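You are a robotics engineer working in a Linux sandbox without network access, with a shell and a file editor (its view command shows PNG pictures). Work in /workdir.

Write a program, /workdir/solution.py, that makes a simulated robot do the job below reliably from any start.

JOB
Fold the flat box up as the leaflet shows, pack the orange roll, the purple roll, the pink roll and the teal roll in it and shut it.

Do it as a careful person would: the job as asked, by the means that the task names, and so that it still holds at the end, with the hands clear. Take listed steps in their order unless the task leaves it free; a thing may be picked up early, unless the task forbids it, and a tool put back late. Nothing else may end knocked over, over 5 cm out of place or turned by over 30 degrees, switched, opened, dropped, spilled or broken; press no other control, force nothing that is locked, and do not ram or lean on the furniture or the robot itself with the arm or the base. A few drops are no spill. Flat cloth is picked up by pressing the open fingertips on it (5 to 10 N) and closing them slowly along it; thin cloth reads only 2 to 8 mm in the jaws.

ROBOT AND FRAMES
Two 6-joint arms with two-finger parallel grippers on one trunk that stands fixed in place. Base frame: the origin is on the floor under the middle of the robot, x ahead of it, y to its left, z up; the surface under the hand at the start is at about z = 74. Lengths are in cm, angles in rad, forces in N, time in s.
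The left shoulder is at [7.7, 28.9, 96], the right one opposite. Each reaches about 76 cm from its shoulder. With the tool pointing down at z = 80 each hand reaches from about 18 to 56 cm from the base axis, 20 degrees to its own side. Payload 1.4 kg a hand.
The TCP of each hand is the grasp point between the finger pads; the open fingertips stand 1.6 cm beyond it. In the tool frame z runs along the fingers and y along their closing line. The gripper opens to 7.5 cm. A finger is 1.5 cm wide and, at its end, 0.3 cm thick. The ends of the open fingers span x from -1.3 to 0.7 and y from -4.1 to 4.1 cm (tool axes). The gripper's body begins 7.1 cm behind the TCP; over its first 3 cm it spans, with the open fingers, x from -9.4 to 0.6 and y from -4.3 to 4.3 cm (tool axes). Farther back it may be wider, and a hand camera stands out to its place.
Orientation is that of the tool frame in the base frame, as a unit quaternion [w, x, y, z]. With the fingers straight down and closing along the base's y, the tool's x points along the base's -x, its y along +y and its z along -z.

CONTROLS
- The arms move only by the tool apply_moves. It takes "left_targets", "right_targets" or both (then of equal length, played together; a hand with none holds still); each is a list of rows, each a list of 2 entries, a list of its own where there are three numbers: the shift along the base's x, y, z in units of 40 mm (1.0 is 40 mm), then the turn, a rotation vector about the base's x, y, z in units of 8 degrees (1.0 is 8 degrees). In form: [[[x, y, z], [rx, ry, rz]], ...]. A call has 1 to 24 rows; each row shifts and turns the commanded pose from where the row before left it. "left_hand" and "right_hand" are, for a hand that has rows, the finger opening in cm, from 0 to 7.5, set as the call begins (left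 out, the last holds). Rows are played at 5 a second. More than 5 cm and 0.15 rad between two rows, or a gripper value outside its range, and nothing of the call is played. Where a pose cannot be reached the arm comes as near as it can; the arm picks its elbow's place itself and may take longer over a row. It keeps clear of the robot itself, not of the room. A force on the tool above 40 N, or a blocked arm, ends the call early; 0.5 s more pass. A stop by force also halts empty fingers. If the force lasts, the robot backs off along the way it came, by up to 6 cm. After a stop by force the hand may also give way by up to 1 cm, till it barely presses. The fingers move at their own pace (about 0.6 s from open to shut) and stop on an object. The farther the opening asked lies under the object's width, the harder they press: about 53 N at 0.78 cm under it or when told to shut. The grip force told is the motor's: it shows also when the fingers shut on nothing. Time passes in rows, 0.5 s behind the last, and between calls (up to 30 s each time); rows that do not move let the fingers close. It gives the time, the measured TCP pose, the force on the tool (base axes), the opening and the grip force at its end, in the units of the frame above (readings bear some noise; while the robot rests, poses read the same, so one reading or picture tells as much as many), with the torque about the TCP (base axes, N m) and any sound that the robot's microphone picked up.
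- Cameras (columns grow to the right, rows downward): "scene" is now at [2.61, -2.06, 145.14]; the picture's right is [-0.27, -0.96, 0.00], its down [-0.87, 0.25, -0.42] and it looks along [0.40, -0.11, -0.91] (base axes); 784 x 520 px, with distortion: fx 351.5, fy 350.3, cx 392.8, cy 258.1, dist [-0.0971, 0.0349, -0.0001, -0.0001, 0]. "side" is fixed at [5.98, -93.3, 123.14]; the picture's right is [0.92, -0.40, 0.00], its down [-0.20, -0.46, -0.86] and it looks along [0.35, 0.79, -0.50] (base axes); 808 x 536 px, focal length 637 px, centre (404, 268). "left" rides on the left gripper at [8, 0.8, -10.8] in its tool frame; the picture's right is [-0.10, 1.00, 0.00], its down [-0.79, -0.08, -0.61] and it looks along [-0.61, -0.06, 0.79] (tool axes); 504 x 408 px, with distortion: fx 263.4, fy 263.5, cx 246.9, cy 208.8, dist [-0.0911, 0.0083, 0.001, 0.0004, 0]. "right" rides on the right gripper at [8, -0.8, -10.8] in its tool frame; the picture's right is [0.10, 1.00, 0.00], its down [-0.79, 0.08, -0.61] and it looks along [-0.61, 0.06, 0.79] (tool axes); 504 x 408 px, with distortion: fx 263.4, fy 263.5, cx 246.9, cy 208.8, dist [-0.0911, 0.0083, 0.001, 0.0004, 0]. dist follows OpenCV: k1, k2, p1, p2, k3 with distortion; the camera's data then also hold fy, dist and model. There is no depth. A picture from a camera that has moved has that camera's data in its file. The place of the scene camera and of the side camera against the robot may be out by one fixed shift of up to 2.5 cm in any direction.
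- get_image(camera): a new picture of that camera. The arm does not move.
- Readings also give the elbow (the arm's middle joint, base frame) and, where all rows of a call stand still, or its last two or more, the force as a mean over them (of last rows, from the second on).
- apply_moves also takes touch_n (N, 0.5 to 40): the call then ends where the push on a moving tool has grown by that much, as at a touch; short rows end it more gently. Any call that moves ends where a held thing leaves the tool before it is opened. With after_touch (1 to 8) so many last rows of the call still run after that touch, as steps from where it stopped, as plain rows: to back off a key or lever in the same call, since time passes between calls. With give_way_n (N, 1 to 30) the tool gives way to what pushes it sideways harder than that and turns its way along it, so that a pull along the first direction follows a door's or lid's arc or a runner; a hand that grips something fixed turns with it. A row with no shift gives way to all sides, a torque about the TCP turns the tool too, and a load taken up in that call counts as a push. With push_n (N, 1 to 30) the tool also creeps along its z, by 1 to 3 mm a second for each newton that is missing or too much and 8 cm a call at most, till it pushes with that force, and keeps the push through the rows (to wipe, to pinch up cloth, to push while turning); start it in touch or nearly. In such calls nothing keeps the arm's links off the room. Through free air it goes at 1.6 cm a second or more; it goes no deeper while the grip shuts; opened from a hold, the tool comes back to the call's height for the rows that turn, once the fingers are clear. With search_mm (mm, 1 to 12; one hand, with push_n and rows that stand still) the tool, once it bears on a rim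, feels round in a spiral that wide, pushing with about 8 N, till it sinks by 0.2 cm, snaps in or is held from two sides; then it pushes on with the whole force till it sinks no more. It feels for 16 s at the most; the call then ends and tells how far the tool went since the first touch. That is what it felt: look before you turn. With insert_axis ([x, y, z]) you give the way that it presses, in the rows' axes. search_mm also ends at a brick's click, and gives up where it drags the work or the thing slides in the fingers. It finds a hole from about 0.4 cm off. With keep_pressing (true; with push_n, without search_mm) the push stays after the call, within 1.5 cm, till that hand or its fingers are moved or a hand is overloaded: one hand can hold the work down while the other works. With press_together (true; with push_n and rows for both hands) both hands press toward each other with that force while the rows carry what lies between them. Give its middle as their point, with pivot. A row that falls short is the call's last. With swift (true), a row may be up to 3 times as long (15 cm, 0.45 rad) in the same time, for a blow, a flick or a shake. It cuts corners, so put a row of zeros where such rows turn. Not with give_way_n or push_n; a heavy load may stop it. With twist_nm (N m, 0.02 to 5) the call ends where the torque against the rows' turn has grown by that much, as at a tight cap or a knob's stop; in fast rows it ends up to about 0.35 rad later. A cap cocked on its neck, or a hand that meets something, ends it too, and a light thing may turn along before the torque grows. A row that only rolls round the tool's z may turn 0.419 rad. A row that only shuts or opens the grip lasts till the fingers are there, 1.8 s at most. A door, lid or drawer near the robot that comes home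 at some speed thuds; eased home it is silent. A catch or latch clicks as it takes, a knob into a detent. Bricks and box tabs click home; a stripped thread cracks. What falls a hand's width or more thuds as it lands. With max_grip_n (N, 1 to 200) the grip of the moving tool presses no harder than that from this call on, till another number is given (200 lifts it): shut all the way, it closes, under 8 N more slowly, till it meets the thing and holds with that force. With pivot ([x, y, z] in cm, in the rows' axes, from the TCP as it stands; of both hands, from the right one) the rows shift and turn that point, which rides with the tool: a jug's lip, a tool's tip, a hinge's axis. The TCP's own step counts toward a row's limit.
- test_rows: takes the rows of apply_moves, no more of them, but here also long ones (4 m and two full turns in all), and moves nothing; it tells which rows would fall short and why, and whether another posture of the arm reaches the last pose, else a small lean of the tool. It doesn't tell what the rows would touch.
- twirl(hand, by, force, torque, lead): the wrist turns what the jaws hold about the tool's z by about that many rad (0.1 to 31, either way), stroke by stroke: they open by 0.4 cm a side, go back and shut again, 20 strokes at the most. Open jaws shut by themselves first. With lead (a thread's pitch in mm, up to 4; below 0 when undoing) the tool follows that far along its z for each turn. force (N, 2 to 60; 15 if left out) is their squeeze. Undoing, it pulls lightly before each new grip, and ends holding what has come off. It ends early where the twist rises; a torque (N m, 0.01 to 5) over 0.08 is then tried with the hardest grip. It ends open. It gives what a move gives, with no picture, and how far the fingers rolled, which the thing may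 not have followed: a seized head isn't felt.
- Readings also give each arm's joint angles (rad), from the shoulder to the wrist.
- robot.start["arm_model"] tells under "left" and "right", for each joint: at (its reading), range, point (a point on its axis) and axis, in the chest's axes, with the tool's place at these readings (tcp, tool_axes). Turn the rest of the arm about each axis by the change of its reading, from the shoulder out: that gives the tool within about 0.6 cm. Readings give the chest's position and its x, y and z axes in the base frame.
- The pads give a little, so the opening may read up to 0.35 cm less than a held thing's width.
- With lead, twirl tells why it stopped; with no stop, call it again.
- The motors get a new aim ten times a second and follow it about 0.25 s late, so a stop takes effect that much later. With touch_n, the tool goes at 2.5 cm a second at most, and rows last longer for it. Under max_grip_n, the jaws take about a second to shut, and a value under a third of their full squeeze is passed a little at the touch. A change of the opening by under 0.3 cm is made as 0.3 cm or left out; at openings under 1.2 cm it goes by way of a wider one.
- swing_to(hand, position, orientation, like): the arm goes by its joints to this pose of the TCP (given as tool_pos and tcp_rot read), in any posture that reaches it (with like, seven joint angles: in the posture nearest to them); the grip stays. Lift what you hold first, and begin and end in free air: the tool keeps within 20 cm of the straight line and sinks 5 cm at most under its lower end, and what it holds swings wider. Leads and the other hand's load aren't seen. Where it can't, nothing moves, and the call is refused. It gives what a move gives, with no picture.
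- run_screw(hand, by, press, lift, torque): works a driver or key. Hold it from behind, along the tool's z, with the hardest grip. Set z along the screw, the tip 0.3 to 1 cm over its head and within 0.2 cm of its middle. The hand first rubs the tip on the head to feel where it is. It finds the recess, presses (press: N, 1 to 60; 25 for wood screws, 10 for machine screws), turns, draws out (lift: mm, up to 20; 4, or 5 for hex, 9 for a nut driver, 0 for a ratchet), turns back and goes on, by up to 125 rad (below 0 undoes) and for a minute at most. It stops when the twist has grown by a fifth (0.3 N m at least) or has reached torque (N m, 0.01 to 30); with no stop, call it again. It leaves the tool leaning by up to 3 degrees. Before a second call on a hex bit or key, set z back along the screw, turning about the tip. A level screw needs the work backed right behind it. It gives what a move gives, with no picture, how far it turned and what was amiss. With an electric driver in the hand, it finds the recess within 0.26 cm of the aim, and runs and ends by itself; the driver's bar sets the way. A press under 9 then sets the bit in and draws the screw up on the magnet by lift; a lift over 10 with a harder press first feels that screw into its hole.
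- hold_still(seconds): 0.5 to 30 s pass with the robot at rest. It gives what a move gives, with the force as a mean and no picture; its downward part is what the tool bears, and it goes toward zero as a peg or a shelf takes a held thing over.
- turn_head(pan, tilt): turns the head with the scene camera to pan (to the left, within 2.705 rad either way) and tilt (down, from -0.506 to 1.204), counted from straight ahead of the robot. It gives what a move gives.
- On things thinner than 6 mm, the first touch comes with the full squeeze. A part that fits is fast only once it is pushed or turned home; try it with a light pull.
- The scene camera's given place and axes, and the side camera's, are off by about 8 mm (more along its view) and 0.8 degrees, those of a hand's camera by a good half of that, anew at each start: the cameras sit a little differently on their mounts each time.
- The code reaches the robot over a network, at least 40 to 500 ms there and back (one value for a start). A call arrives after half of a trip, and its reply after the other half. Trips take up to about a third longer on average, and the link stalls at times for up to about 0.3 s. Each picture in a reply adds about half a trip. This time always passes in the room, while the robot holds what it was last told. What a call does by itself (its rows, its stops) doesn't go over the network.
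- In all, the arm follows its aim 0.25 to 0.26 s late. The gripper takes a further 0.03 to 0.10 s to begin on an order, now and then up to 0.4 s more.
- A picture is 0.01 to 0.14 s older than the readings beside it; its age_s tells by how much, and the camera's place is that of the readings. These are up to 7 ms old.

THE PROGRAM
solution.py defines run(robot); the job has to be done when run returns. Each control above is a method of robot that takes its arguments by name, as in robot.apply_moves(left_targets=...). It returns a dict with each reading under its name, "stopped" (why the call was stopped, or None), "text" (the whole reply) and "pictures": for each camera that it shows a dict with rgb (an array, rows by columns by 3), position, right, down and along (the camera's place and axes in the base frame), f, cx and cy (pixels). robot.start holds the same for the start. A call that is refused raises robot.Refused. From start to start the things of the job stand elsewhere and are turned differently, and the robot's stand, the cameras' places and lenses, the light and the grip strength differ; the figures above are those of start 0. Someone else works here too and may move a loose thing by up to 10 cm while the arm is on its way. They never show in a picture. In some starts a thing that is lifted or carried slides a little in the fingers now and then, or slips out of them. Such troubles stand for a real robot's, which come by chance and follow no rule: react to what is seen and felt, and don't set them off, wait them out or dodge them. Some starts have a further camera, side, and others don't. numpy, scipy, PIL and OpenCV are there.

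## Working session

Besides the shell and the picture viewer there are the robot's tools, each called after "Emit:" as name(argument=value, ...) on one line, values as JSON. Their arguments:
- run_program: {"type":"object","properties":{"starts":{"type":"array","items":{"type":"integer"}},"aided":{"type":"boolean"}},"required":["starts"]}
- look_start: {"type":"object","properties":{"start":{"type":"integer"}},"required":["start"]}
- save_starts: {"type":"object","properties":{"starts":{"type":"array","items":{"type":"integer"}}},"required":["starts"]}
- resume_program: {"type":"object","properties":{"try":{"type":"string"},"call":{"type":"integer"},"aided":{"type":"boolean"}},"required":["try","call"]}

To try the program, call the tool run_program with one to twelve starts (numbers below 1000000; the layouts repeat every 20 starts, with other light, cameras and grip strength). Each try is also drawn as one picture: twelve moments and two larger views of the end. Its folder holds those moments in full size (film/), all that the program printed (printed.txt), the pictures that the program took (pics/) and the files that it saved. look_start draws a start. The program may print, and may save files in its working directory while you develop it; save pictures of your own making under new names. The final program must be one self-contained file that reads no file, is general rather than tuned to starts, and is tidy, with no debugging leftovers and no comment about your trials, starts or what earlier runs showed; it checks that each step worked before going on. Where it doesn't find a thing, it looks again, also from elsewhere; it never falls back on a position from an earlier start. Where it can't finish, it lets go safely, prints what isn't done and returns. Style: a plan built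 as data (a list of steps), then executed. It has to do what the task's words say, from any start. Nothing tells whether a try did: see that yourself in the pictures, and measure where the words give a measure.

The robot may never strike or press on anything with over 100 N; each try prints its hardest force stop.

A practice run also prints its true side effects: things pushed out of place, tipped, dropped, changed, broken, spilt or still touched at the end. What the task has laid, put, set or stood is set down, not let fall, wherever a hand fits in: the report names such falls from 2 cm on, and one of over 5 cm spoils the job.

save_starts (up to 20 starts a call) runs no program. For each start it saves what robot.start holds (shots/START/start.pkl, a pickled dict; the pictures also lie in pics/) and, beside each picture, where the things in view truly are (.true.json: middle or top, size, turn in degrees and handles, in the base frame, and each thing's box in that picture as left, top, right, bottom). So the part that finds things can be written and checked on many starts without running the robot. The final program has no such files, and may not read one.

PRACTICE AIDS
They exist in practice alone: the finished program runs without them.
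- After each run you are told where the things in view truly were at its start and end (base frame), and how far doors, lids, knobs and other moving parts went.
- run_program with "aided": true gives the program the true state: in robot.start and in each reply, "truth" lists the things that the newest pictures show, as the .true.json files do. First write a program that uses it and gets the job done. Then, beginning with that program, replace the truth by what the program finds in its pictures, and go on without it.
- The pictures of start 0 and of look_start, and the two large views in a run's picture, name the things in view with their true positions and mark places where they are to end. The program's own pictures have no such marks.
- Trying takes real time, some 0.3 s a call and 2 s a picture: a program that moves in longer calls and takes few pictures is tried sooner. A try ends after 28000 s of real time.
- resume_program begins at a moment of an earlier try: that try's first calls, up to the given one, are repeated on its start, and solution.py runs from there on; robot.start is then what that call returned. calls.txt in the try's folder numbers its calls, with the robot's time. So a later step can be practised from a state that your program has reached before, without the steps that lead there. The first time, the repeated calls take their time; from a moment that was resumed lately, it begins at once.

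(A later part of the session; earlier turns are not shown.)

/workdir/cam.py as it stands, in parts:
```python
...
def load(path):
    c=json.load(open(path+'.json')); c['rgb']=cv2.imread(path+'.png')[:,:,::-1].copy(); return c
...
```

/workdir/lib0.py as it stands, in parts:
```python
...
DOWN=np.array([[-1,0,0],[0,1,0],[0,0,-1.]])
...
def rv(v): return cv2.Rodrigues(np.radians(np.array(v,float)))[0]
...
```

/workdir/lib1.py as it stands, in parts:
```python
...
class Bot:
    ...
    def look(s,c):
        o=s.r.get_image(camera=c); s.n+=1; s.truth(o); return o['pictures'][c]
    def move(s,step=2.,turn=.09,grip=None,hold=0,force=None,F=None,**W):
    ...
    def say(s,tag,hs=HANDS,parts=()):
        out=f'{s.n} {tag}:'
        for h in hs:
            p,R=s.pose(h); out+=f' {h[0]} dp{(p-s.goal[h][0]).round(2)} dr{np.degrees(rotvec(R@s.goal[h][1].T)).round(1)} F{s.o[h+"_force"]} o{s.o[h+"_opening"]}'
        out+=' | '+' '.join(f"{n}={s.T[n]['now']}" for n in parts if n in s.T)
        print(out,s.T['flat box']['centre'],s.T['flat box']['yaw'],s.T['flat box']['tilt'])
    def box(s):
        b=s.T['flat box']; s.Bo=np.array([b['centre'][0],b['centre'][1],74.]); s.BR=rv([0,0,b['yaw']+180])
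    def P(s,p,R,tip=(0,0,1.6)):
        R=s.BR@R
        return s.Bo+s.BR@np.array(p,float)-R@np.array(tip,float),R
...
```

```bash
cd /workdir; cat lib2.py; echo ------; cat flatfit.py; echo -----; cat e3.py; echo ----; cat cam.py; echo; cat mont.py; ls runs; ls runs/012* 
```

```text
HALF=.15
def _mirror(P): return [(-x,y) for x,y in P[::-1]]
_SIDE=[(8.15,-8.3),(12.07,-8.3),(12.07,8.3),(8.15,8.3)]
_EARF=[(8.42,8.3),(11.9,8.3),(11.9,11.45),(10.95,13.3),(8.42,13.3)]
_EARB=[(8.42,-12.9),(10.95,-12.9),(11.9,-11.1),(11.9,-8.3),(8.42,-8.3)]
_WING=[(7.7,-28.25),(10.8,-27.05),(10.8,-16.5),(10.3,-15.4),(9.4,-14.3),(8.5,-13.6),(7.7,-13.25)]
# name: parent, point on the hinge, outward direction, outline (counter-clockwise), indices of the cut edges
PANELS={
 'base':(None,None,None,[(-8.15,-8.66),(8.15,-8.66),(8.15,8.67),(-8.15,8.67)],()),
 'far':('base',(8.15,0),(1,0),_SIDE,(1,)),
 'near':('base',(-8.15,0),(-1,0),_mirror(_SIDE),(1,)),
 'far front':('far',(0,8.3),(0,1),_EARF,(1,2,3,4)),
 'near front':('near',(0,8.3),(0,1),_mirror(_EARF),(0,1,2,4)),
 'far back':('far',(0,-8.3),(0,-1),_EARB,(0,1,2,4)),
 'near back':('near',(0,-8.3),(0,-1),_mirror(_EARB),(1,2,3,4)),
 'front':('base',(0,8.67),(0,1),[(-8.2,8.67),(8.2,8.67),(8.2,12.56),(-8.2,12.56)],(1,3)),
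 'top':('front',(0,12.56),(0,1),[(-7.85,12.56),(7.85,12.56),(7.85,13.24),(-7.85,13.24)],(1,3)),
 'inner':('top',(0,13.24),(0,1),[(-7.85,13.24),(7.85,13.24),(7.55,16.95),(-7.55,16.95)],(1,2,3)),
 'back':('base',(0,-8.66),(0,-1),[(-8.15,-12.58),(8.15,-12.58),(8.15,-8.66),(-8.15,-8.66)],(1,3)),
 'lid':('back',(0,-12.58),(0,-1),[(-7.7,-28.85),(7.7,-28.85),(7.7,-12.58),(-7.7,-12.58)],()),
 'far wing':('lid',(7.7,0),(1,0),_WING,(0,1,2,3,4,5)),
 'near wing':('lid',(-7.7,0),(-1,0),_mirror(_WING),(0,1,2,3,4,5)),
 'flap':('lid',(0,-28.85),(0,-1),[(-6.05,-31.95),(6.05,-31.95),(7.2,-28.85),(-7.2,-28.85)],(0,1,3))}
HINGES=[n for n in PANELS if n!='base']
TRUE={'left side':'far','right side':'near','left front ear':'far front','right front ear':'near front','left back ear':'far back','right back ear':'near back',
 'front wall':'front','wall top':'top','inner wall':'inner','back wall':'back','lid':'lid','left lid wing':'far wing','right lid wing':'near wing','lid flap':'flap'}
def frames(pose,ang):
    """Each panel's (rotation, shift) from flat coordinates (z = 0 mid-card) to the base frame."""
    F={'base':(rv([0,0,pose[2]]),np.array([pose[0],pose[1],74+HALF]))}
    for n in HINGES:
        par,h,d,_,_=PANELS[n]; R,t=F[par]; h=np.array([*h,0.])
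        Q=rv(np.array([d[1],-d[0],0.])*ang.get(n,0))
        F[n]=(R@Q,t+R@(h-Q@h))
    return F
class Cam:
    def __init__(s,pic):
        s.p=np.array(pic['position'],float); s.R=ortho(np.array([pic['right'],pic['down'],pic['along']]).T)
        s.f=np.array([pic['f'],pic.get('fy',pic['f'])]); s.c=np.array([pic['cx'],pic['cy']]); s.d=np.array(pic.get('dist',[0]*5),float)
        s.rgb=np.asarray(pic['rgb']); s.size=np.array(s.rgb.shape[1::-1])
    def project(s,P,p=None,R=None):
        q=(P-(s.p if p is None else p))@(s.R if R is None else R)
        u=q[...,:2]/np.maximum(q[...,2:],1e-3); u=u*np.minimum(1,1.7/np.maximum(np.linalg.norm(u,axis=-1,keepdims=True),1e-9))
        r=(u*u).sum(-1,keepdims=True); k1,k2,p1,p2,k3=s.d
        t=np.array([p2,p1]); return (u*(1+r*(k1+r*(k2+r*k3))+2*(u@t)[...,None])+r*t)*s.f+s.c
    def rays(s,uv):
        K=np.array([[s.f[0],0,s.c[0]],[0,s.f[1],s.c[1]],[0,0,1]])
        u=cv2.undistortPointsIter(np.array(uv,float).reshape(-1,1,2),K,s.d,None,None,(3,30,1e-7)).reshape(-1,2)
        return np.c_[u,np.ones(len(u))]@s.R.T
    def on_plane(s,uv,z):
        d=s.rays(uv); return s.p+d*((z-s.p[2])/d[:,2:])
def sample(img,uv):
    uv=np.asarray(uv,'f4'); return cv2.remap(img,uv[...,0],uv[...,1],cv2.INTER_LINEAR,borderMode=cv2.BORDER_REPLICATE)
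------
from lib0 import *
exec(open('lib2.py').read())
from cam import load
from scipy.optimize import least_squares
def outline(step=.4):
    P=[];N=[];I=[]
    for n,(_,_,_,poly,cut) in PANELS.items():
        poly=np.array(poly)
        for i in cut:
            a,b=poly[i],poly[(i+1)%len(poly)];L=np.linalg.norm(b-a);t=(b-a)/L
            if abs(a[0]-b[0])<.01 and 7.8<abs(a[0])<8.5: continue
            k=max(1,int((L-.4)/step))
            for s in (np.arange(k)+.5)/k*(L-.4)+.2: P.append(a+t*s);N.append((t[1],-t[0]));I.append((n,i))
    return np.array(P),np.array(N),I
OP,ON,OI=outline()
def chroma(rgb):
    f=rgb.astype('f4'); return f[...,0]-f[...,2],f.mean(-1)
def flatfit(cam,pose,search=(20,10,5,3,3),prior=(2.,5.),draw=None):
    Rb,tb=frames(pose,{})['base']; P=np.c_[OP,OP[:,0]*0+HALF]@Rb.T+tb; N=np.c_[ON,ON[:,0]*0]@Rb.T
    C,Y=chroma(cam.rgb); x=np.zeros(6)
    pj=lambda x,P:cam.project(P,cam.p+x[:3],rv(x[3:])@cam.R)
    for S in search:
        uv=pj(x,P); T=np.cross(N,[0,0,1]); t=pj(x,P+T*.05)-uv; n=np.c_[t[:,1],-t[:,0]]; n/=np.linalg.norm(n,axis=1,keepdims=True)+1e-9
        n*=np.sign(((pj(x,P+N*.05)-uv)*n).sum(1))[:,None]
        ok=(uv>6).all(1)&(uv<cam.size-7).all(1)
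        s=np.arange(-S-4,S+4.1,.5); g=uv[:,None]+n[:,None]*s[:,None]; c=sample(C,g); y=sample(Y,g)
        d=(c[:,:-6]-c[:,6:])/(y[:,:-6]+15); d=d[:,1:-1]; s1=s[4:-4]
        k=np.clip(d.argmax(1),1,len(s1)-2); r=np.arange(len(k)); 
        e=c[:,3:-5]-c[:,5:-3]; w=np.exp(-.5*((s1-s1[k][:,None])/1.5)**2)*np.maximum(e,0)**2
        off=(w*s1).sum(1)/(w.sum(1)+1e-9)
        ok&=(d[r,k]>.15)&(y[r,np.minimum(k+12,len(s)-1)]>.45*y[r,k])
        tgt=uv+n*off[:,None]
        f=lambda x:np.r_[((pj(x,P[ok])-tgt[ok])*n[ok]).sum(1),x[:3]/prior[0],x[3:]/prior[1]]
        o=least_squares(f,x,loss='cauchy',f_scale=max(.5,S/6)); x=o.x
    res=o.fun[:-6]; cov=np.linalg.inv(o.jac.T@o.jac)
    if draw is not None:
        im=cv2.resize(cam.rgb[:,:,::-1],None,fx=2,fy=2)
        for u,k in zip(pj(x,P),ok): cv2.circle(im,tuple(int(v) for v in u*2+.5),1,(0,255,0) if k else (0,0,255),-1)
        cv2.imwrite(draw,im)
    scale=np.abs(((pj(x,P+N*.1)-pj(x,P))*n).sum(1))[ok]*10
    return x,ok,res,cov,scale
if __name__=='__main__':
    import glob
    np.set_printoptions(precision=2,suppress=True,linewidth=170)
    acc={}
    for i in range(20):
        T={}
        for f in glob.glob(f'shots/{i}/pics/*.true.json'):
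            for t in json.load(open(f))['things']: T[t['name']]=t
        d=np.array(T['flat box front wall']['centre'][:2])-T['flat box back wall']['centre'][:2]
        pose=(*T['flat box']['centre'][:2],T['flat box']['yaw']+180)
        for c in ('left','right','side','scene'):
            cam=Cam(load(f'shots/{i}/pics/000_{c}'))
            if c=='left':continue
            x,ok,res,cov,sc=flatfit(cam,pose,draw=f'v/ff_{i:02d}_{c}.png')
            if i<8:print(i,c,x,ok.sum(),np.median(np.abs(res)).round(2),np.sqrt(np.diag(cov)))
            if np.median(np.abs(res))<.4:
              for j,r,s in zip(np.where(ok)[0],res,sc):
                if abs(r)<2: acc.setdefault(OI[j],[]).append(-r/s)
    print([(k,len(v),np.median(v).round(2)) for k,v in acc.items()])
-----
def run(robot):
    b=Bot(robot)
    RL=rv([0,0,-90])@rv([0,-45,0])@DOWN
    b.move(left=((36,12,98),RL),right=((36,-12,96),DOWN),grip=dict(left=7.5,right=3))
    b.move(left=((36,6,98),RL))
    for i,(yaw,op) in enumerate(((0,3),(45,3),(88,3),(88,0),(-40,3))):
        b.move(right=((36,-3,92),rv([0,0,yaw])@DOWN),grip=dict(right=op)); b.say('')
        c=b.look('left')
----
import numpy as np, cv2, json
def load(path):
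    c=json.load(open(path+'.json')); c['rgb']=cv2.imread(path+'.png')[:,:,::-1].copy(); return c
def K(c): return np.array([[c['f'],0,c['cx']],[0,c.get('fy',c['f']),c['cy']],[0,0,1.]])
def D(c): return np.array(c.get('dist',[0]*5),float)
def Rm(c):
    R=np.array([c['right'],c['down'],c['along']]).T
    u,_,v=np.linalg.svd(R); return u@v
def ray(c,uv):
    p=cv2.undistortPointsIter(np.array(uv,float).reshape(-1,1,2),K(c),D(c),None,None,(3,50,1e-9)).reshape(-1,2)
    d=np.c_[p,np.ones(len(p))]@Rm(c).T
    return d/np.linalg.norm(d,axis=1,keepdims=True)
def onz(c,uv,z):
    d=ray(c,uv); o=np.array(c['position']); return o+d*((z-o[2])/d[:,2:3])
def proj(c,P):
    q=(np.array(P,float).reshape(-1,3)-c['position'])@Rm(c)
    return cv2.projectPoints(q,np.zeros(3),np.zeros(3),K(c),D(c))[0].reshape(-1,2)
def tri(obs):
    A=np.zeros((3,3));b=np.zeros(3)
    for c,uv in obs:
        d=ray(c,uv)[0];M=np.eye(3)-np.outer(d,d);A+=M;b+=M@c['position']
    return np.linalg.solve(A,b)

import cv2,numpy as np,glob,sys
# usage: mont.py glob [cols] [crop x0,y0,x1,y1|-] [scale] [idx list]
fs=sorted(glob.glob(sys.argv[1])); cols=int(sys.argv[2]) if len(sys.argv)>2 else 4
if len(sys.argv)>5: fs=eval('fs'+sys.argv[5]) if sys.argv[5][0]=='[' else [fs[int(i)] for i in sys.argv[5].split(',')]
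ims=[]
for f in fs:
    im=cv2.imread(f)
    if len(sys.argv)>3 and sys.argv[3]!='-':
        x0,y0,x1,y1=map(int,sys.argv[3].split(','));im=im[y0:y1,x0:x1]
    s=float(sys.argv[4]) if len(sys.argv)>4 else 1
    im=cv2.resize(im,None,fx=s,fy=s,interpolation=cv2.INTER_CUBIC if s>=1 else cv2.INTER_AREA)
    cv2.putText(im,f.split('/')[-1][:-4],(3,14),0,.5,(0,255,255),1);ims.append(im)
H=max(i.shape[0] for i in ims);W=max(i.shape[1] for i in ims)
ims=[cv2.copyMakeBorder(i,0,H-i.shape[0],0,W-i.shape[1],0) for i in ims]
ims+=[ims[0]*0]*(-len(ims)%cols)
cv2.imwrite('v/m.png',np.vstack([np.hstack(ims[k:k+cols]) for k in range(0,len(ims),cols)]))
002_start0
003_start0
004_start18
005_start18
006_start18
007_start18
008_start18
009_start18
010_start18
011_start18
012_start18
calls.txt
film
film.png
pics
printed.txt
solution.py
```

View /workdir/start0/pics/000_scene.png

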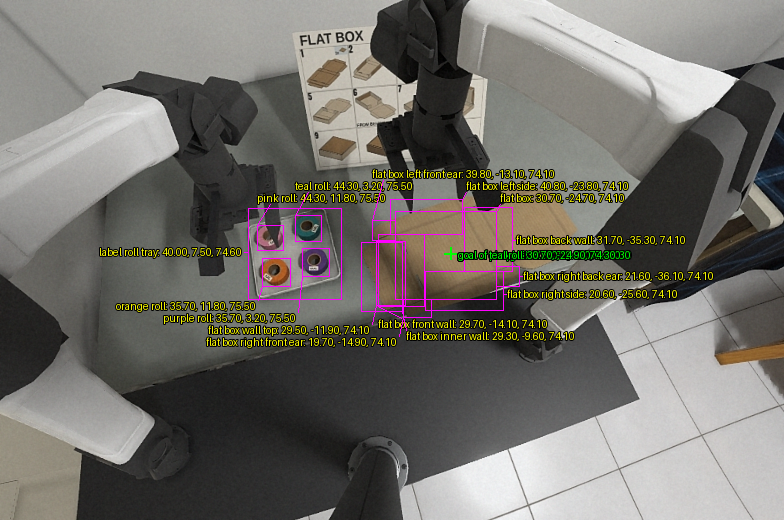

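View /workdir/start0/pics/000_side.png

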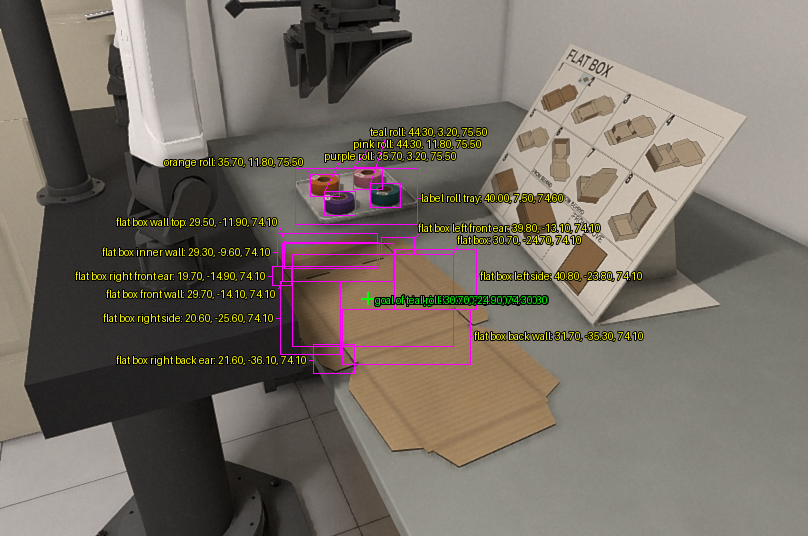

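```bash
cd /workdir; cat e2.py; python3 - <<'E'
import json
t=json.load(open('shots/18/pics/000_side.true.json'))
print({k:v for k,v in t.items() if k!='things'})
for x in t['things']:
    if x['name'] in('flat box','flat box right side','flat box lid','flat box inner wall','flat box lid flap','pink roll','label roll tray'): print(x)
E
tail -30 runs/011*/printed.txt | cut -c1-220
```

```text
def run(robot):
    b=Bot(robot); b.box(); P=b.P
    RL=rv([-40,0,0])@rv([0,0,-60])@DOWN
    name='right side'; sg=-1; R_=['right']; W=lambda v:b.BR@np.array(v,float)
    b.move(left=P((3,8,10),RL),right=P((-13,-4,10),rv([0,0,90])@DOWN),grip=dict(left=0),force=20)
    b.move(left=P((3,1,1),RL)); b.move(left=P((3,1,.3),RL),F=dict(left=(0,0,-19)),hold=4)
    for lean,op,f,stp in ((5,6,7,.6),(5,6,12,.6),(15,6,12,.6),(0,6,12,1.),(-5,0,10,.6),(25,0,10,.6)):
        b.box()
        RR=rv([0,-lean,0])@rv([0,0,90])@DOWN
        tip=(0,op/2,1.6)
        b.move(right=P((-12.4,-3,1.5),RR,tip),grip=dict(right=op))
        b.move(right=P((-12.4,-3,0.3),RR,tip),step=.3,F=dict(right=(0,0,-2)),hold=2); 
        b.move(right=P((-11.5,-3,0.1),RR,tip),step=.2,F=dict(right=W((f,0,-1))),hold=3); b.say('push',R_,parts=[name])
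        b.move(right=P((-11.3,-3,2.2),RR,tip),step=stp,F=dict(right=W((f,0,-1)))); b.say(f'lift {lean} {op} {f}',R_,parts=[name])
        b.look('right');b.say('',R_,parts=[name])
        if b.T[name]['now']>8: break
        b.move(right=P((sg*12.5,-3,3),RR,tip),step=.5)
{'time_s': 0.0}
{'name': 'flat box', 'centre': [39.5, -10.4, 74.1], 'size': [16.3, 17.3, 0.3], 'yaw': 173.0, 'tilt': 0, 'foot_top_z': [74.0, 74.3], 'box': [313, 314, 471, 380]}
{'name': 'pink roll', 'centre': [44.2, 22.6, 75.5], 'size': [5.4, 5.4, 2.2], 'yaw': -71.0, 'tilt': 0, 'foot_top_z': [74.4, 76.6], 'box': [421, 247, 453, 265]}
{'name': 'flat box right side', 'centre': [29.4, -9.2, 74.1], 'moves': 'turns', 'axis': [0.11, 0.99, 0.0], 'pivot': [31.4, -9.4, 74.1], 'now': 0.0, 'shut_open': [90.0, 0.0], 'box': [281, 313, 348, 369]}
{'name': 'label roll tray', 'centre': [39.8, 18.4, 74.6], 'size': [18.0, 18.0, 1.2], 'yaw': -91.0, 'tilt': 0, 'foot_top_z': [74.0, 75.2], 'box': [348, 251, 467, 292]}
{'name': 'flat box inner wall', 'centre': [41.2, 4.7, 74.1], 'handles': [[41.3, 5.8, 74.1]], 'moves': 'turns', 'axis': [0.99, -0.11, 0.0], 'pivot': [41.0, 2.8, 74.1], 'now': 0.0, 'shut_open': [90.0, 0.0], 'box': [360, 294, 470, 309]}
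Traceback (most recent call last):
  File "solution.py", line 108, in run
    b.move(right=((36,-3,92),rv([0,0,yaw])@DOWN),grip=dict(right=op)); b.say('')
                                                                       ~~~~~^^^^
  File "solution.py", line 95, in say
    print(out,s.T['flat box']['centre'],s.T['flat box']['yaw'],s.T['flat box']['tilt'])
              ~~~^^^^^^^^^^^^
KeyError: 'flat box'
```

```bash
cd /workdir; cat > e4.py <<'E'
def run(robot):
    b=Bot(robot); b.look('side'); b.box(); P=b.P
    RL=rv([-30,0,0])@rv([0,0,-45])@DOWN
    R_=['right']; W=lambda v:b.BR@np.array(v,float)
    names=['back wall','lid','lid flap']
    b.move(left=P((0,8,10),RL),right=P((0,-33,10),DOWN),grip=dict(left=0),force=20)
    b.move(left=P((0,1,1),RL)); b.move(left=P((0,1,.3),RL),F=dict(left=(0,0,-15)),hold=4)
    for lean,op,f,stp in ((5,5,2,.25),(5,5,5,.25),(18,5,3,.25)):
        b.box()
        RR=rv([lean,0,0])@DOWN
        tip=(0,-op/2,1.6)
        b.move(right=P((0,-33.2,1.5),RR,tip),grip=dict(right=op))
        b.move(right=P((0,-33.2,0.2),RR,tip),step=.3,F=dict(right=(0,0,-2)),hold=2); b.say('down',R_)
        b.move(right=P((0,-31.6,0.0),RR,tip),step=.25,F=dict(right=W((0,f,-1))),hold=3); b.say('push',R_,parts=names); b.look('right')
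        for k in range(1,13):
            b.move(right=P((0,-31.6,k*stp),RR,tip),step=stp/2,F=dict(right=W((0,f,0)))); b.say(f'lift {k*stp}',R_,parts=names)
            if k%4==0: b.look('right')
        b.look('side')
        b.move(right=P((0,-35,4),RR,tip),step=.5); b.say('off',R_,parts=names)
E
cat lib0.py lib1.py e4.py > solution.py
```

```text
(no output)
```

Emit:
run_program(starts=[18], aided=true)

```text
start 18: the program ran to its end; ended at 72 s after 67 calls; force stops 0; side effects: roll box is still touched; picture: runs/013_start18/film.png
truly, at the start (base frame, cm): flat box middle [39.5, -10.4, 74.1], turned 173.0 degrees; orange roll middle [35.6, 22.7, 75.5], turned -141.0 degrees; flat box inside top [39.4, -10.5, 74.3], turned 173.0 degrees; purple roll middle [35.4, 14.1, 75.5], turned -106.0 degrees; pink roll middle [44.2, 22.6, 75.5], turned -71.0 degrees; teal roll middle [44.0, 14.0, 75.5], turned -36.0 degrees; flat box right side middle [29.4, -9.2, 74.1], turned to 0.0 degrees (shut 90.0, open 0.0); flat box right front ear middle [30.7, 1.5, 74.1], turned to 0.0 degrees (shut 90.0, open 0.0); label roll tray middle [39.8, 18.4, 74.6], turned -91.0 degrees; flat box right back ear middle [28.2, -19.7, 74.1], turned to 0.0 degrees (shut 90.0, open 0.0); flat box front wall middle [40.7, 0.2, 74.1], turned to -0.0 degrees (shut 90.0, open 0.0); flat box wall top middle [40.9, 2.5, 74.1], turned to 0.0 degrees (shut 90.0, open 0.0); flat box back wall middle [38.2, -20.9, 74.1], turned to -0.0 degrees (shut 90.0, open 0.0); flat box inner wall middle [41.2, 4.7, 74.1], turned to 0.0 degrees (shut 90.0, open 0.0); flat box right lid wing middle [27.9, -30.2, 74.1], turned to 0.0 degrees (shut 90.0, open 0.0); flat box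 left side middle [49.5, -11.5, 74.1], turned to 0.0 degrees (shut 90.0, open 0.0)
truly, at the end (base frame, cm): flat box middle [39.5, -10.4, 74.1], turned 173.0 degrees; orange roll middle [35.6, 22.7, 75.5], turned -141.0 degrees; flat box inside top [39.5, -10.6, 74.3], turned 173.0 degrees; purple roll middle [35.4, 14.1, 75.5], turned -106.0 degrees; pink roll middle [44.2, 22.6, 75.5], turned -71.0 degrees; teal roll middle [44.0, 14.0, 75.5], turned -36.0 degrees; flat box lid flap middle [36.0, -40.6, 74.2], turned to 0.0 degrees (shut 90.0, open 0.0); flat box front wall middle [40.7, 0.1, 74.2], turned to 0.0 degrees (shut 90.0, open 0.0); flat box left side middle [49.5, -11.6, 74.1], turned to 0.0 degrees (shut 90.0, open 0.0); flat box wall top middle [41.0, 2.4, 74.2], turned to -0.0 degrees (shut 90.0, open 0.0); flat box right side middle [29.4, -9.3, 74.1], turned to 0.0 degrees (shut 90.0, open 0.0); flat box inner wall middle [41.2, 4.6, 74.2], turned to -0.0 degrees (shut 90.0, open 0.0); flat box left front ear middle [50.7, -0.9, 74.2], turned to 0.0 degrees (shut 90.0, open 0.0); flat box right front ear middle [30.7, 1.4, 74.2], turned to 0.0 degrees (shut 90.0, open 0.0); flat box back wall middle [38.3, -21.0, 74.1], turned to -0.0 degrees (shut 90.0, open 0.0); flat box lid middle [37.1, -31.0, 74.2], turned to 0.0 degrees (shut 90.0, open 0.0)
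truly, parts that move: flat box right side turns from 90 (shut) to 0 (open) degrees: 0 at the start, 0 to 0 on the way, 0 at the end; flat box right front ear turns from 90 (shut) to 0 (open) degrees: 0 at the start, 0 to 0 on the way, 0 at the end; flat box right back ear turns from 90 (shut) to 0 (open) degrees: 0 at the start, 0 to 0 on the way, 0 at the end; flat box front wall turns from 90 (shut) to 0 (open) degrees: -0 at the start, -0 to -0 on the way, 0 at the end; flat box wall top turns from 90 (shut) to 0 (open) degrees: 0 at the start, 0 to 0 on the way, -0 at the end; flat box back wall turns from 90 (shut) to 0 (open) degrees: -0 at the start, -0 to -0 on the way, -0 at the end; flat box inner wall turns from 90 (shut) to 0 (open) degrees: 0 at the start, 0 to 0 on the way, -0 at the end; flat box right lid wing turns from 90 (shut) to 0 (open) degrees: 0 at the start, 0 to 0 on the way, 0 at the end
0.0 lid=3.6 lid flap=0.0 [39.5, -10.4, 74.1] 173.0 0
43 lift 3.0: r dp[-0.01  0.44 -0.1 ] dr[ 0.9  0.9 -0.2] F[-1.0, -4.0, -2.3] o5.12 | back wall=0.0 lid=4.0 lid flap=0.0 [39.5, -10.4, 74.1] 173.0 0
46 off: r dp[ 0.19  0.31 -0.05] dr[ 0.8 -0.3 -0.2] F[-0.7, 1.5, -0.8] o5.12 | back wall=-0.0 lid=0.0 lid flap=0.0 [39.5, -10.4, 74.1] 173.0 0
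48 down: r dp[ 0.04 -0.09  0.05] dr[-0.1 -0.1  0.1] F[0.2, 0.1, 6.8] o5.08 |  [39.5, -10.4, 74.1] 173.0 0
49 push: r dp[0.16 0.28 0.3 ] dr[ 0.7 -0.4 -0.3] F[1.1, -5.2, 2.3] o5.12 | back wall=0.0 lid=-0.0 lid flap=-0.0 [39.5, -10.4, 74.1] 173.0 0
51 lift 0.25: r dp[0.09 0.35 0.09] dr[ 0.8 -0.1 -0.2] F[1.6, -5.4, -0.4] o5.12 | back wall=0.0 lid=0.0 lid flap=-0.0 [39.5, -10.4, 74.1] 173.0 0
52 lift 0.5: r dp[ 0.09  0.35 -0.14] dr[ 0.8 -0.1 -0.2] F[1.2, -4.3, -2.4] o5.12 | back wall=0.0 lid=0.0 lid flap=-0.0 [39.5, -10.4, 74.1] 173.0 0
53 lift 0.75: r dp[ 0.08  0.34 -0.33] dr[ 0.8 -0.1 -0.2] F[0.3, -4.2, -2.1] o5.12 | back wall=0.0 lid=0.3 lid flap=-0.0 [39.5, -10.4, 74.1] 173.0 0
54 lift 1.0: r dp[ 0.09  0.33 -0.13] dr[ 0.9  0.  -0.1] F[-1.1, -3.4, -2.2] o5.12 | back wall=0.0 lid=0.9 lid flap=-0.0 [39.5, -10.4, 74.1] 173.0 0
56 lift 1.25: r dp[ 0.12  0.34 -0.2 ] dr[ 0.9  0.3 -0.2] F[-0.1, -3.4, -1.7] o5.12 | back wall=0.0 lid=1.1 lid flap=-0.0 [39.5, -10.4, 74.1] 173.0 0
57 lift 1.5: r dp[ 0.14  0.33 -0.17] dr[ 0.9  0.3 -0.2] F[-0.3, -3.2, -2.8] o5.12 | back wall=0.0 lid=1.5 lid flap=-0.0 [39.5, -10.4, 74.1] 173.0 0
58 lift 1.75: r dp[ 0.11  0.36 -0.15] dr[ 0.9  0.3 -0.2] F[-1.5, -2.9, -1.3] o5.12 | back wall=0.0 lid=1.8 lid flap=-0.0 [39.5, -10.4, 74.1] 173.0 0
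59 lift 2.0: r dp[ 0.14  0.38 -0.06] dr[ 0.9  0.4 -0.1] F[-0.2, -3.2, -2.3] o5.12 | back wall=0.0 lid=2.2 lid flap=-0.0 [39.5, -10.4, 74.1] 173.0 0
61 lift 2.25: r dp[ 0.12  0.4  -0.02] dr[ 0.9  0.4 -0.1] F[0.5, -2.5, -1.7] o5.12 | back wall=0.0 lid=2.6 lid flap=-0.0 [39.5, -10.4, 74.1] 173.0 0
62 lift 2.5: r dp[ 0.15  0.44 -0.02] dr[ 1.1  0.5 -0.1] F[-1.2, -2.9, -1.8] o5.12 | back wall=0.0 lid=2.9 lid flap=-0.0 [39.5, -10.4, 74.1] 173.0 0
63 lift 2.75: r dp[ 0.12  0.45 -0.03] dr[ 1.1  0.5 -0. ] F[-0.3, -2.2, -2.3] o5.12 | back wall=0.0 lid=3.2 lid flap=-0.0 [39.5, -10.4, 74.1] 173.0 0
64 lift 3.0: r dp[ 0.16  0.48 -0.03] dr[ 1.1  0.5 -0. ] F[0.0, -2.5, -1.7] o5.12 | back wall=0.0 lid=3.6 lid flap=-0.0 [39.5, -10.4, 74.1] 173.0 0
67 off: r dp[0.13 0.02 0.18] dr[-0.1 -0.  -0.1] F[-3.7, 2.3, 1.0] o5.12 | back wall=-0.0 lid=0.0 lid flap=0.0 [39.5, -10.4, 74.1] 173.0 0
```

```bash
cd /workdir; cut -c1-130 runs/013*/printed.txt | head -34; python3 mont.py 'runs/013*/pics/*right.png' 4 120,100,400,330 1.5
```

```text
6 down: r dp[-0.36  0.18 -0.18] dr[0.1 0.2 0. ] F[-0.3, -1.7, 5.3] o5.12 |  [39.5, -10.4, 74.1] 173.0 0
7 push: r dp[-0.3  -0.5  -0.05] dr[-0.7  0.5  0.2] F[1.4, -5.1, 4.1] o5.12 | back wall=0.0 lid=-0.0 lid flap=0.0 [39.5, -10.4, 74.
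9 lift 0.25: r dp[-0.21  0.21 -0.21] dr[ 0.3  0.5 -0.1] F[2.8, -3.3, -1.2] o5.12 | back wall=0.0 lid=-0.0 lid flap=0.0 [39.5, -10.
10 lift 0.5: r dp[-0.23  0.23 -0.29] dr[ 0.3  0.5 -0.1] F[2.4, -3.2, -2.8] o5.12 | back wall=0.0 lid=0.3 lid flap=0.0 [39.5, -10.4
11 lift 0.75: r dp[-0.23  0.2  -0.36] dr[ 0.3  0.5 -0.1] F[1.2, -2.8, -1.6] o5.12 | back wall=0.0 lid=0.5 lid flap=0.0 [39.5, -10.
12 lift 1.0: r dp[-0.17  0.21 -0.22] dr[ 0.3  0.6 -0.1] F[-0.9, -2.4, -2.1] o5.12 | back wall=0.0 lid=1.1 lid flap=0.0 [39.5, -10.
14 lift 1.25: r dp[-0.15  0.22 -0.21] dr[ 0.3  0.5 -0.1] F[-0.2, -3.0, -2.1] o5.12 | back wall=0.0 lid=1.4 lid flap=0.0 [39.5, -10
15 lift 1.5: r dp[-0.18  0.23 -0.28] dr[ 0.3  0.6 -0.1] F[0.0, -2.2, -1.9] o5.12 | back wall=0.0 lid=1.6 lid flap=0.0 [39.5, -10.4
16 lift 1.75: r dp[-0.2   0.24 -0.29] dr[ 0.3  0.6 -0.1] F[-1.5, -2.3, -2.2] o5.12 | back wall=0.0 lid=1.9 lid flap=0.0 [39.5, -10
17 lift 2.0: r dp[-0.18  0.25 -0.29] dr[ 0.3  0.6 -0.1] F[-0.2, -2.0, -1.6] o5.12 | back wall=0.0 lid=2.3 lid flap=0.0 [39.5, -10.
19 lift 2.25: r dp[-0.17  0.26 -0.23] dr[ 0.3  0.5 -0.1] F[0.1, -2.2, -1.9] o5.12 | back wall=0.0 lid=2.7 lid flap=0.0 [39.5, -10.
20 lift 2.5: r dp[-0.18  0.31 -0.25] dr[ 0.3  0.5 -0.1] F[-0.4, -1.1, -2.3] o5.12 | back wall=0.0 lid=3.0 lid flap=0.0 [39.5, -10.
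21 lift 2.75: r dp[-0.15  0.34 -0.2 ] dr[ 0.4  0.6 -0.1] F[0.2, -0.7, -3.0] o5.12 | back wall=0.0 lid=3.3 lid flap=0.0 [39.5, -10.
22 lift 3.0: r dp[-0.15  0.35 -0.25] dr[ 0.6  0.7 -0.1] F[0.4, -2.2, -1.7] o5.12 | back wall=0.0 lid=3.6 lid flap=0.0 [39.5, -10.4
25 off: r dp[-0.03  0.26 -0.2 ] dr[0.7 0.  0. ] F[-1.4, 1.2, 0.1] o5.12 | back wall=0.0 lid=-0.0 lid flap=0.0 [39.5, -10.4, 74.1] 
27 down: r dp[-0.03  0.35 -0.13] dr[0.7 0.  0.2] F[0.7, -1.6, 4.5] o5.12 |  [39.5, -10.4, 74.1] 173.0 0
28 push: r dp[-0.03  0.02  0.01] dr[ 0.2  0.2 -0.2] F[2.5, -5.8, 3.5] o5.12 | back wall=0.0 lid=-0.0 lid flap=0.0 [39.5, -10.4, 74
30 lift 0.25: r dp[-0.11  0.29 -0.18] dr[ 0.5  0.4 -0.3] F[3.0, -5.5, -2.4] o5.12 | back wall=0.0 lid=0.0 lid flap=0.0 [39.5, -10.
31 lift 0.5: r dp[-0.11  0.3  -0.39] dr[ 0.5  0.4 -0.3] F[0.6, -5.6, -2.5] o5.12 | back wall=0.0 lid=0.1 lid flap=0.0 [39.5, -10.4
32 lift 0.75: r dp[-0.09  0.29 -0.17] dr[ 0.5  0.3 -0.3] F[1.8, -4.4, -2.6] o5.12 | back wall=0.0 lid=0.9 lid flap=0.0 [39.5, -10.
33 lift 1.0: r dp[-0.04  0.3  -0.17] dr[ 0.6  0.6 -0.2] F[-1.7, -4.6, -2.1] o5.12 | back wall=0.0 lid=1.2 lid flap=0.0 [39.5, -10.
35 lift 1.25: r dp[-0.06  0.3  -0.23] dr[ 0.7  0.7 -0.2] F[-0.4, -4.5, -1.3] o5.12 | back wall=0.0 lid=1.5 lid flap=0.0 [39.5, -10
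36 lift 1.5: r dp[-0.04  0.31 -0.18] dr[ 0.7  0.8 -0.2] F[-1.5, -4.6, -2.1] o5.12 | back wall=0.0 lid=1.8 lid flap=0.0 [39.5, -10.
37 lift 1.75: r dp[-0.06  0.34 -0.21] dr[ 0.7  0.8 -0.2] F[-0.7, -4.3, -1.8] o5.12 | back wall=0.0 lid=2.2 lid flap=0.0 [39.5, -10
38 lift 2.0: r dp[-0.02  0.33 -0.12] dr[ 0.7  0.8 -0.2] F[-0.5, -4.1, -3.5] o5.12 | back wall=0.0 lid=2.6 lid flap=0.0 [39.5, -10.
40 lift 2.25: r dp[-0.01  0.37 -0.12] dr[ 0.7  0.8 -0.2] F[-0.2, -3.5, -2.3] o5.12 | back wall=0.0 lid=3.0 lid flap=0.0 [39.5, -10
41 lift 2.5: r dp[-0.03  0.38 -0.13] dr[ 0.8  0.8 -0.2] F[-1.1, -3.5, -2.6] o5.12 | back wall=0.0 lid=3.3 lid flap=0.0 [39.5, -10.
42 lift 2.75: r dp[-0.03  0.42 -0.17] dr[ 0.8  1.  -0.2] F[1.0, -3.3, -1.4] o5.12 | back wall=0.0 lid=3.6 lid flap=0.0 [39.5, -10.
43 lift 3.0: r dp[-0.01  0.44 -0.1 ] dr[ 0.9  0.9 -0.2] F[-1.0, -4.0, -2.3] o5.12 | back wall=0.0 lid=4.0 lid flap=0.0 [39.5, -10.
46 off: r dp[ 0.19  0.31 -0.05] dr[ 0.8 -0.3 -0.2] F[-0.7, 1.5, -0.8] o5.12 | back wall=-0.0 lid=0.0 lid flap=0.0 [39.5, -10.4, 74
48 down: r dp[ 0.04 -0.09  0.05] dr[-0.1 -0.1  0.1] F[0.2, 0.1, 6.8] o5.08 |  [39.5, -10.4, 74.1] 173.0 0
49 push: r dp[0.16 0.28 0.3 ] dr[ 0.7 -0.4 -0.3] F[1.1, -5.2, 2.3] o5.12 | back wall=0.0 lid=-0.0 lid flap=-0.0 [39.5, -10.4, 74.1
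51 lift 0.25: r dp[0.09 0.35 0.09] dr[ 0.8 -0.1 -0.2] F[1.6, -5.4, -0.4] o5.12 | back wall=0.0 lid=0.0 lid flap=-0.0 [39.5, -10.4,
52 lift 0.5: r dp[ 0.09  0.35 -0.14] dr[ 0.8 -0.1 -0.2] F[1.2, -4.3, -2.4] o5.12 | back wall=0.0 lid=0.0 lid flap=-0.0 [39.5, -10.
```

View /workdir/v/m.png

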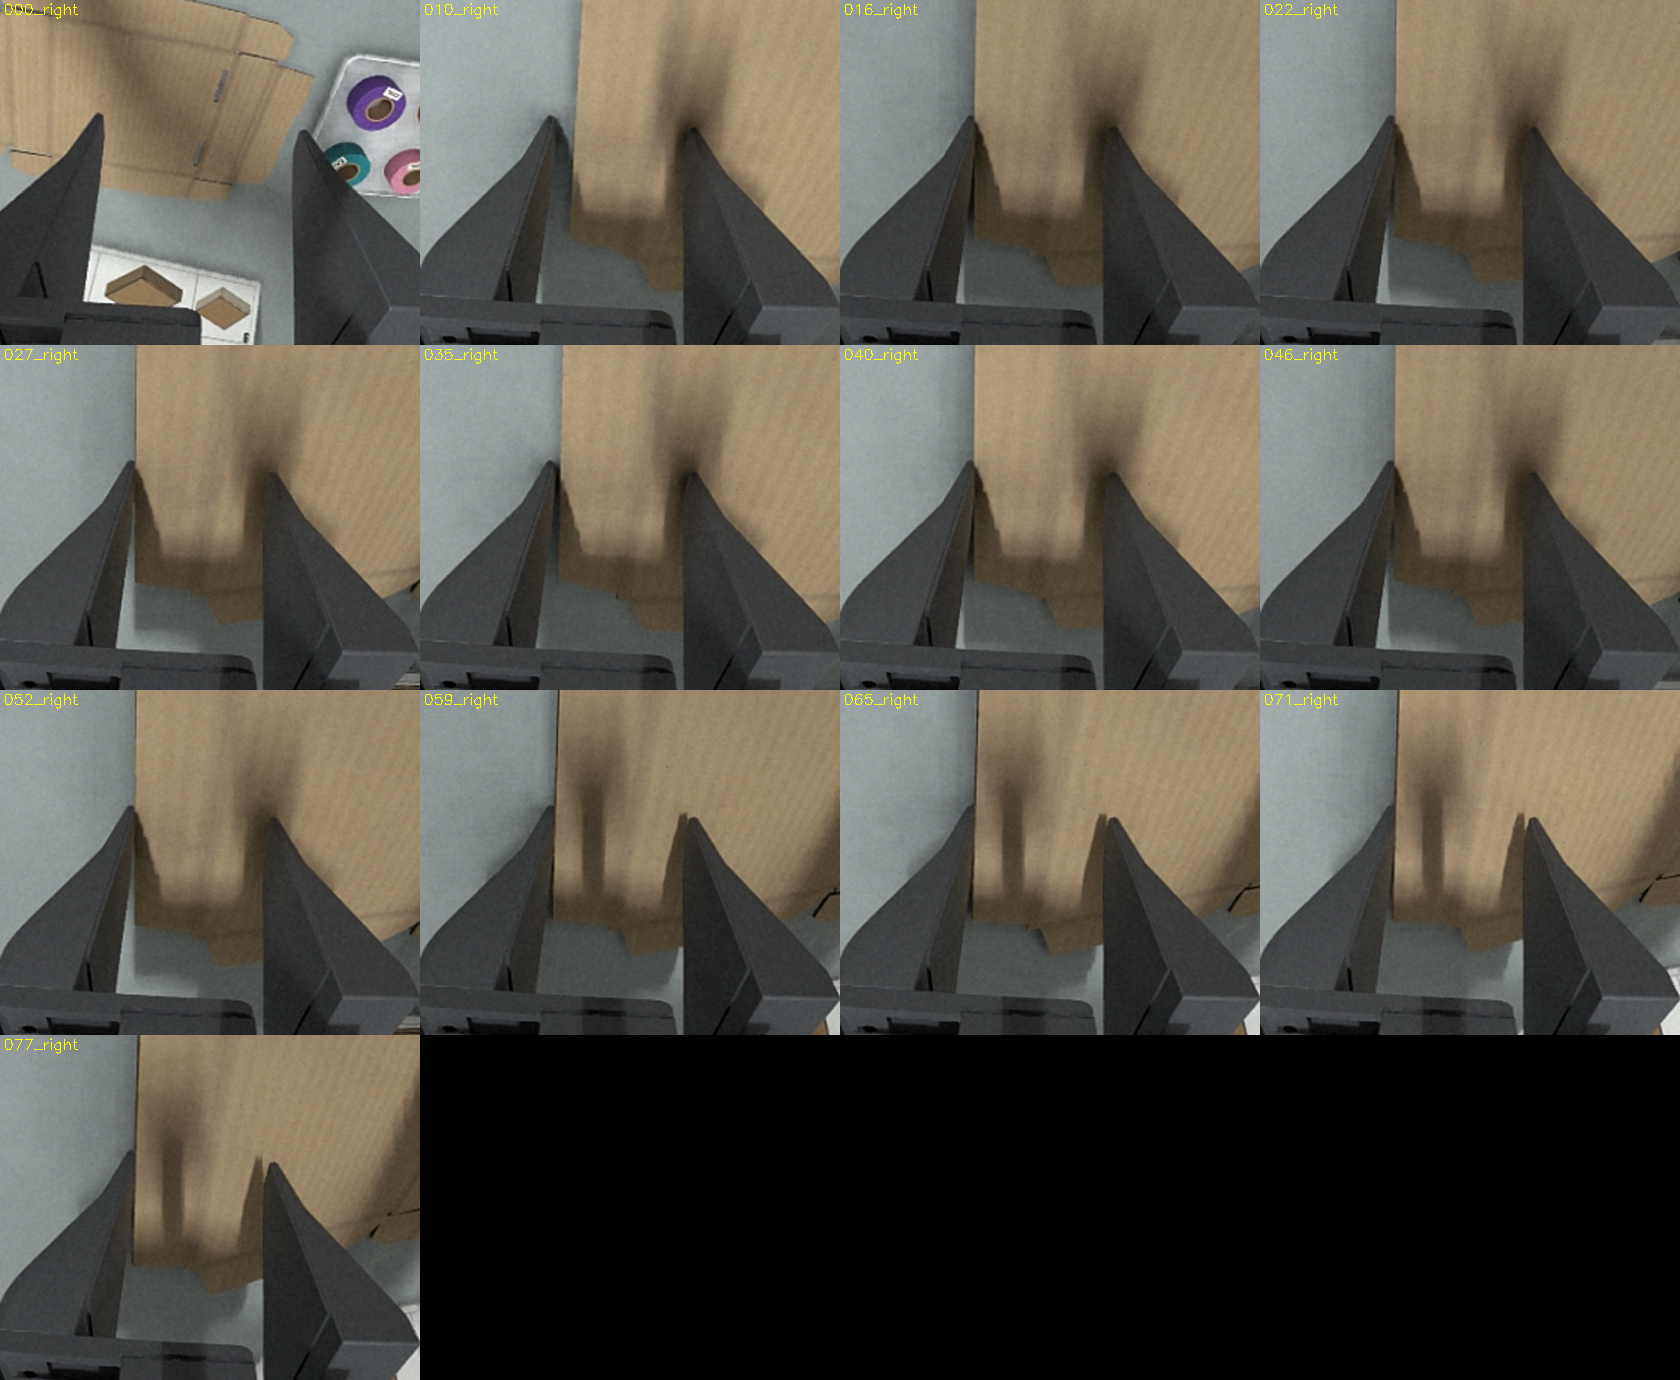

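```bash
cd /workdir; ls runs/013*/pics | head -60 | tr '\n' ' '; python3 mont.py 'runs/013*/pics/*side.png' 2 300,250,620,500 2.5
```

```text
000_left.json 000_left.png 000_right.json 000_right.png 000_scene.json 000_scene.png 000_side.json 000_side.png 001_side.json 001_side.png 010_right.json 010_right.png 016_right.json 016_right.png 022_right.json 022_right.png 027_right.json 027_right.png 028_side.json 028_side.png 035_right.json 035_right.png 040_right.json 040_right.png 046_right.json 046_right.png 052_right.json 052_right.png 053_side.json 053_side.png 059_right.json 059_right.png 065_right.json 065_right.png 071_right.json 071_right.png 077_right.json 077_right.png 078_side.json 078_side.png 
```

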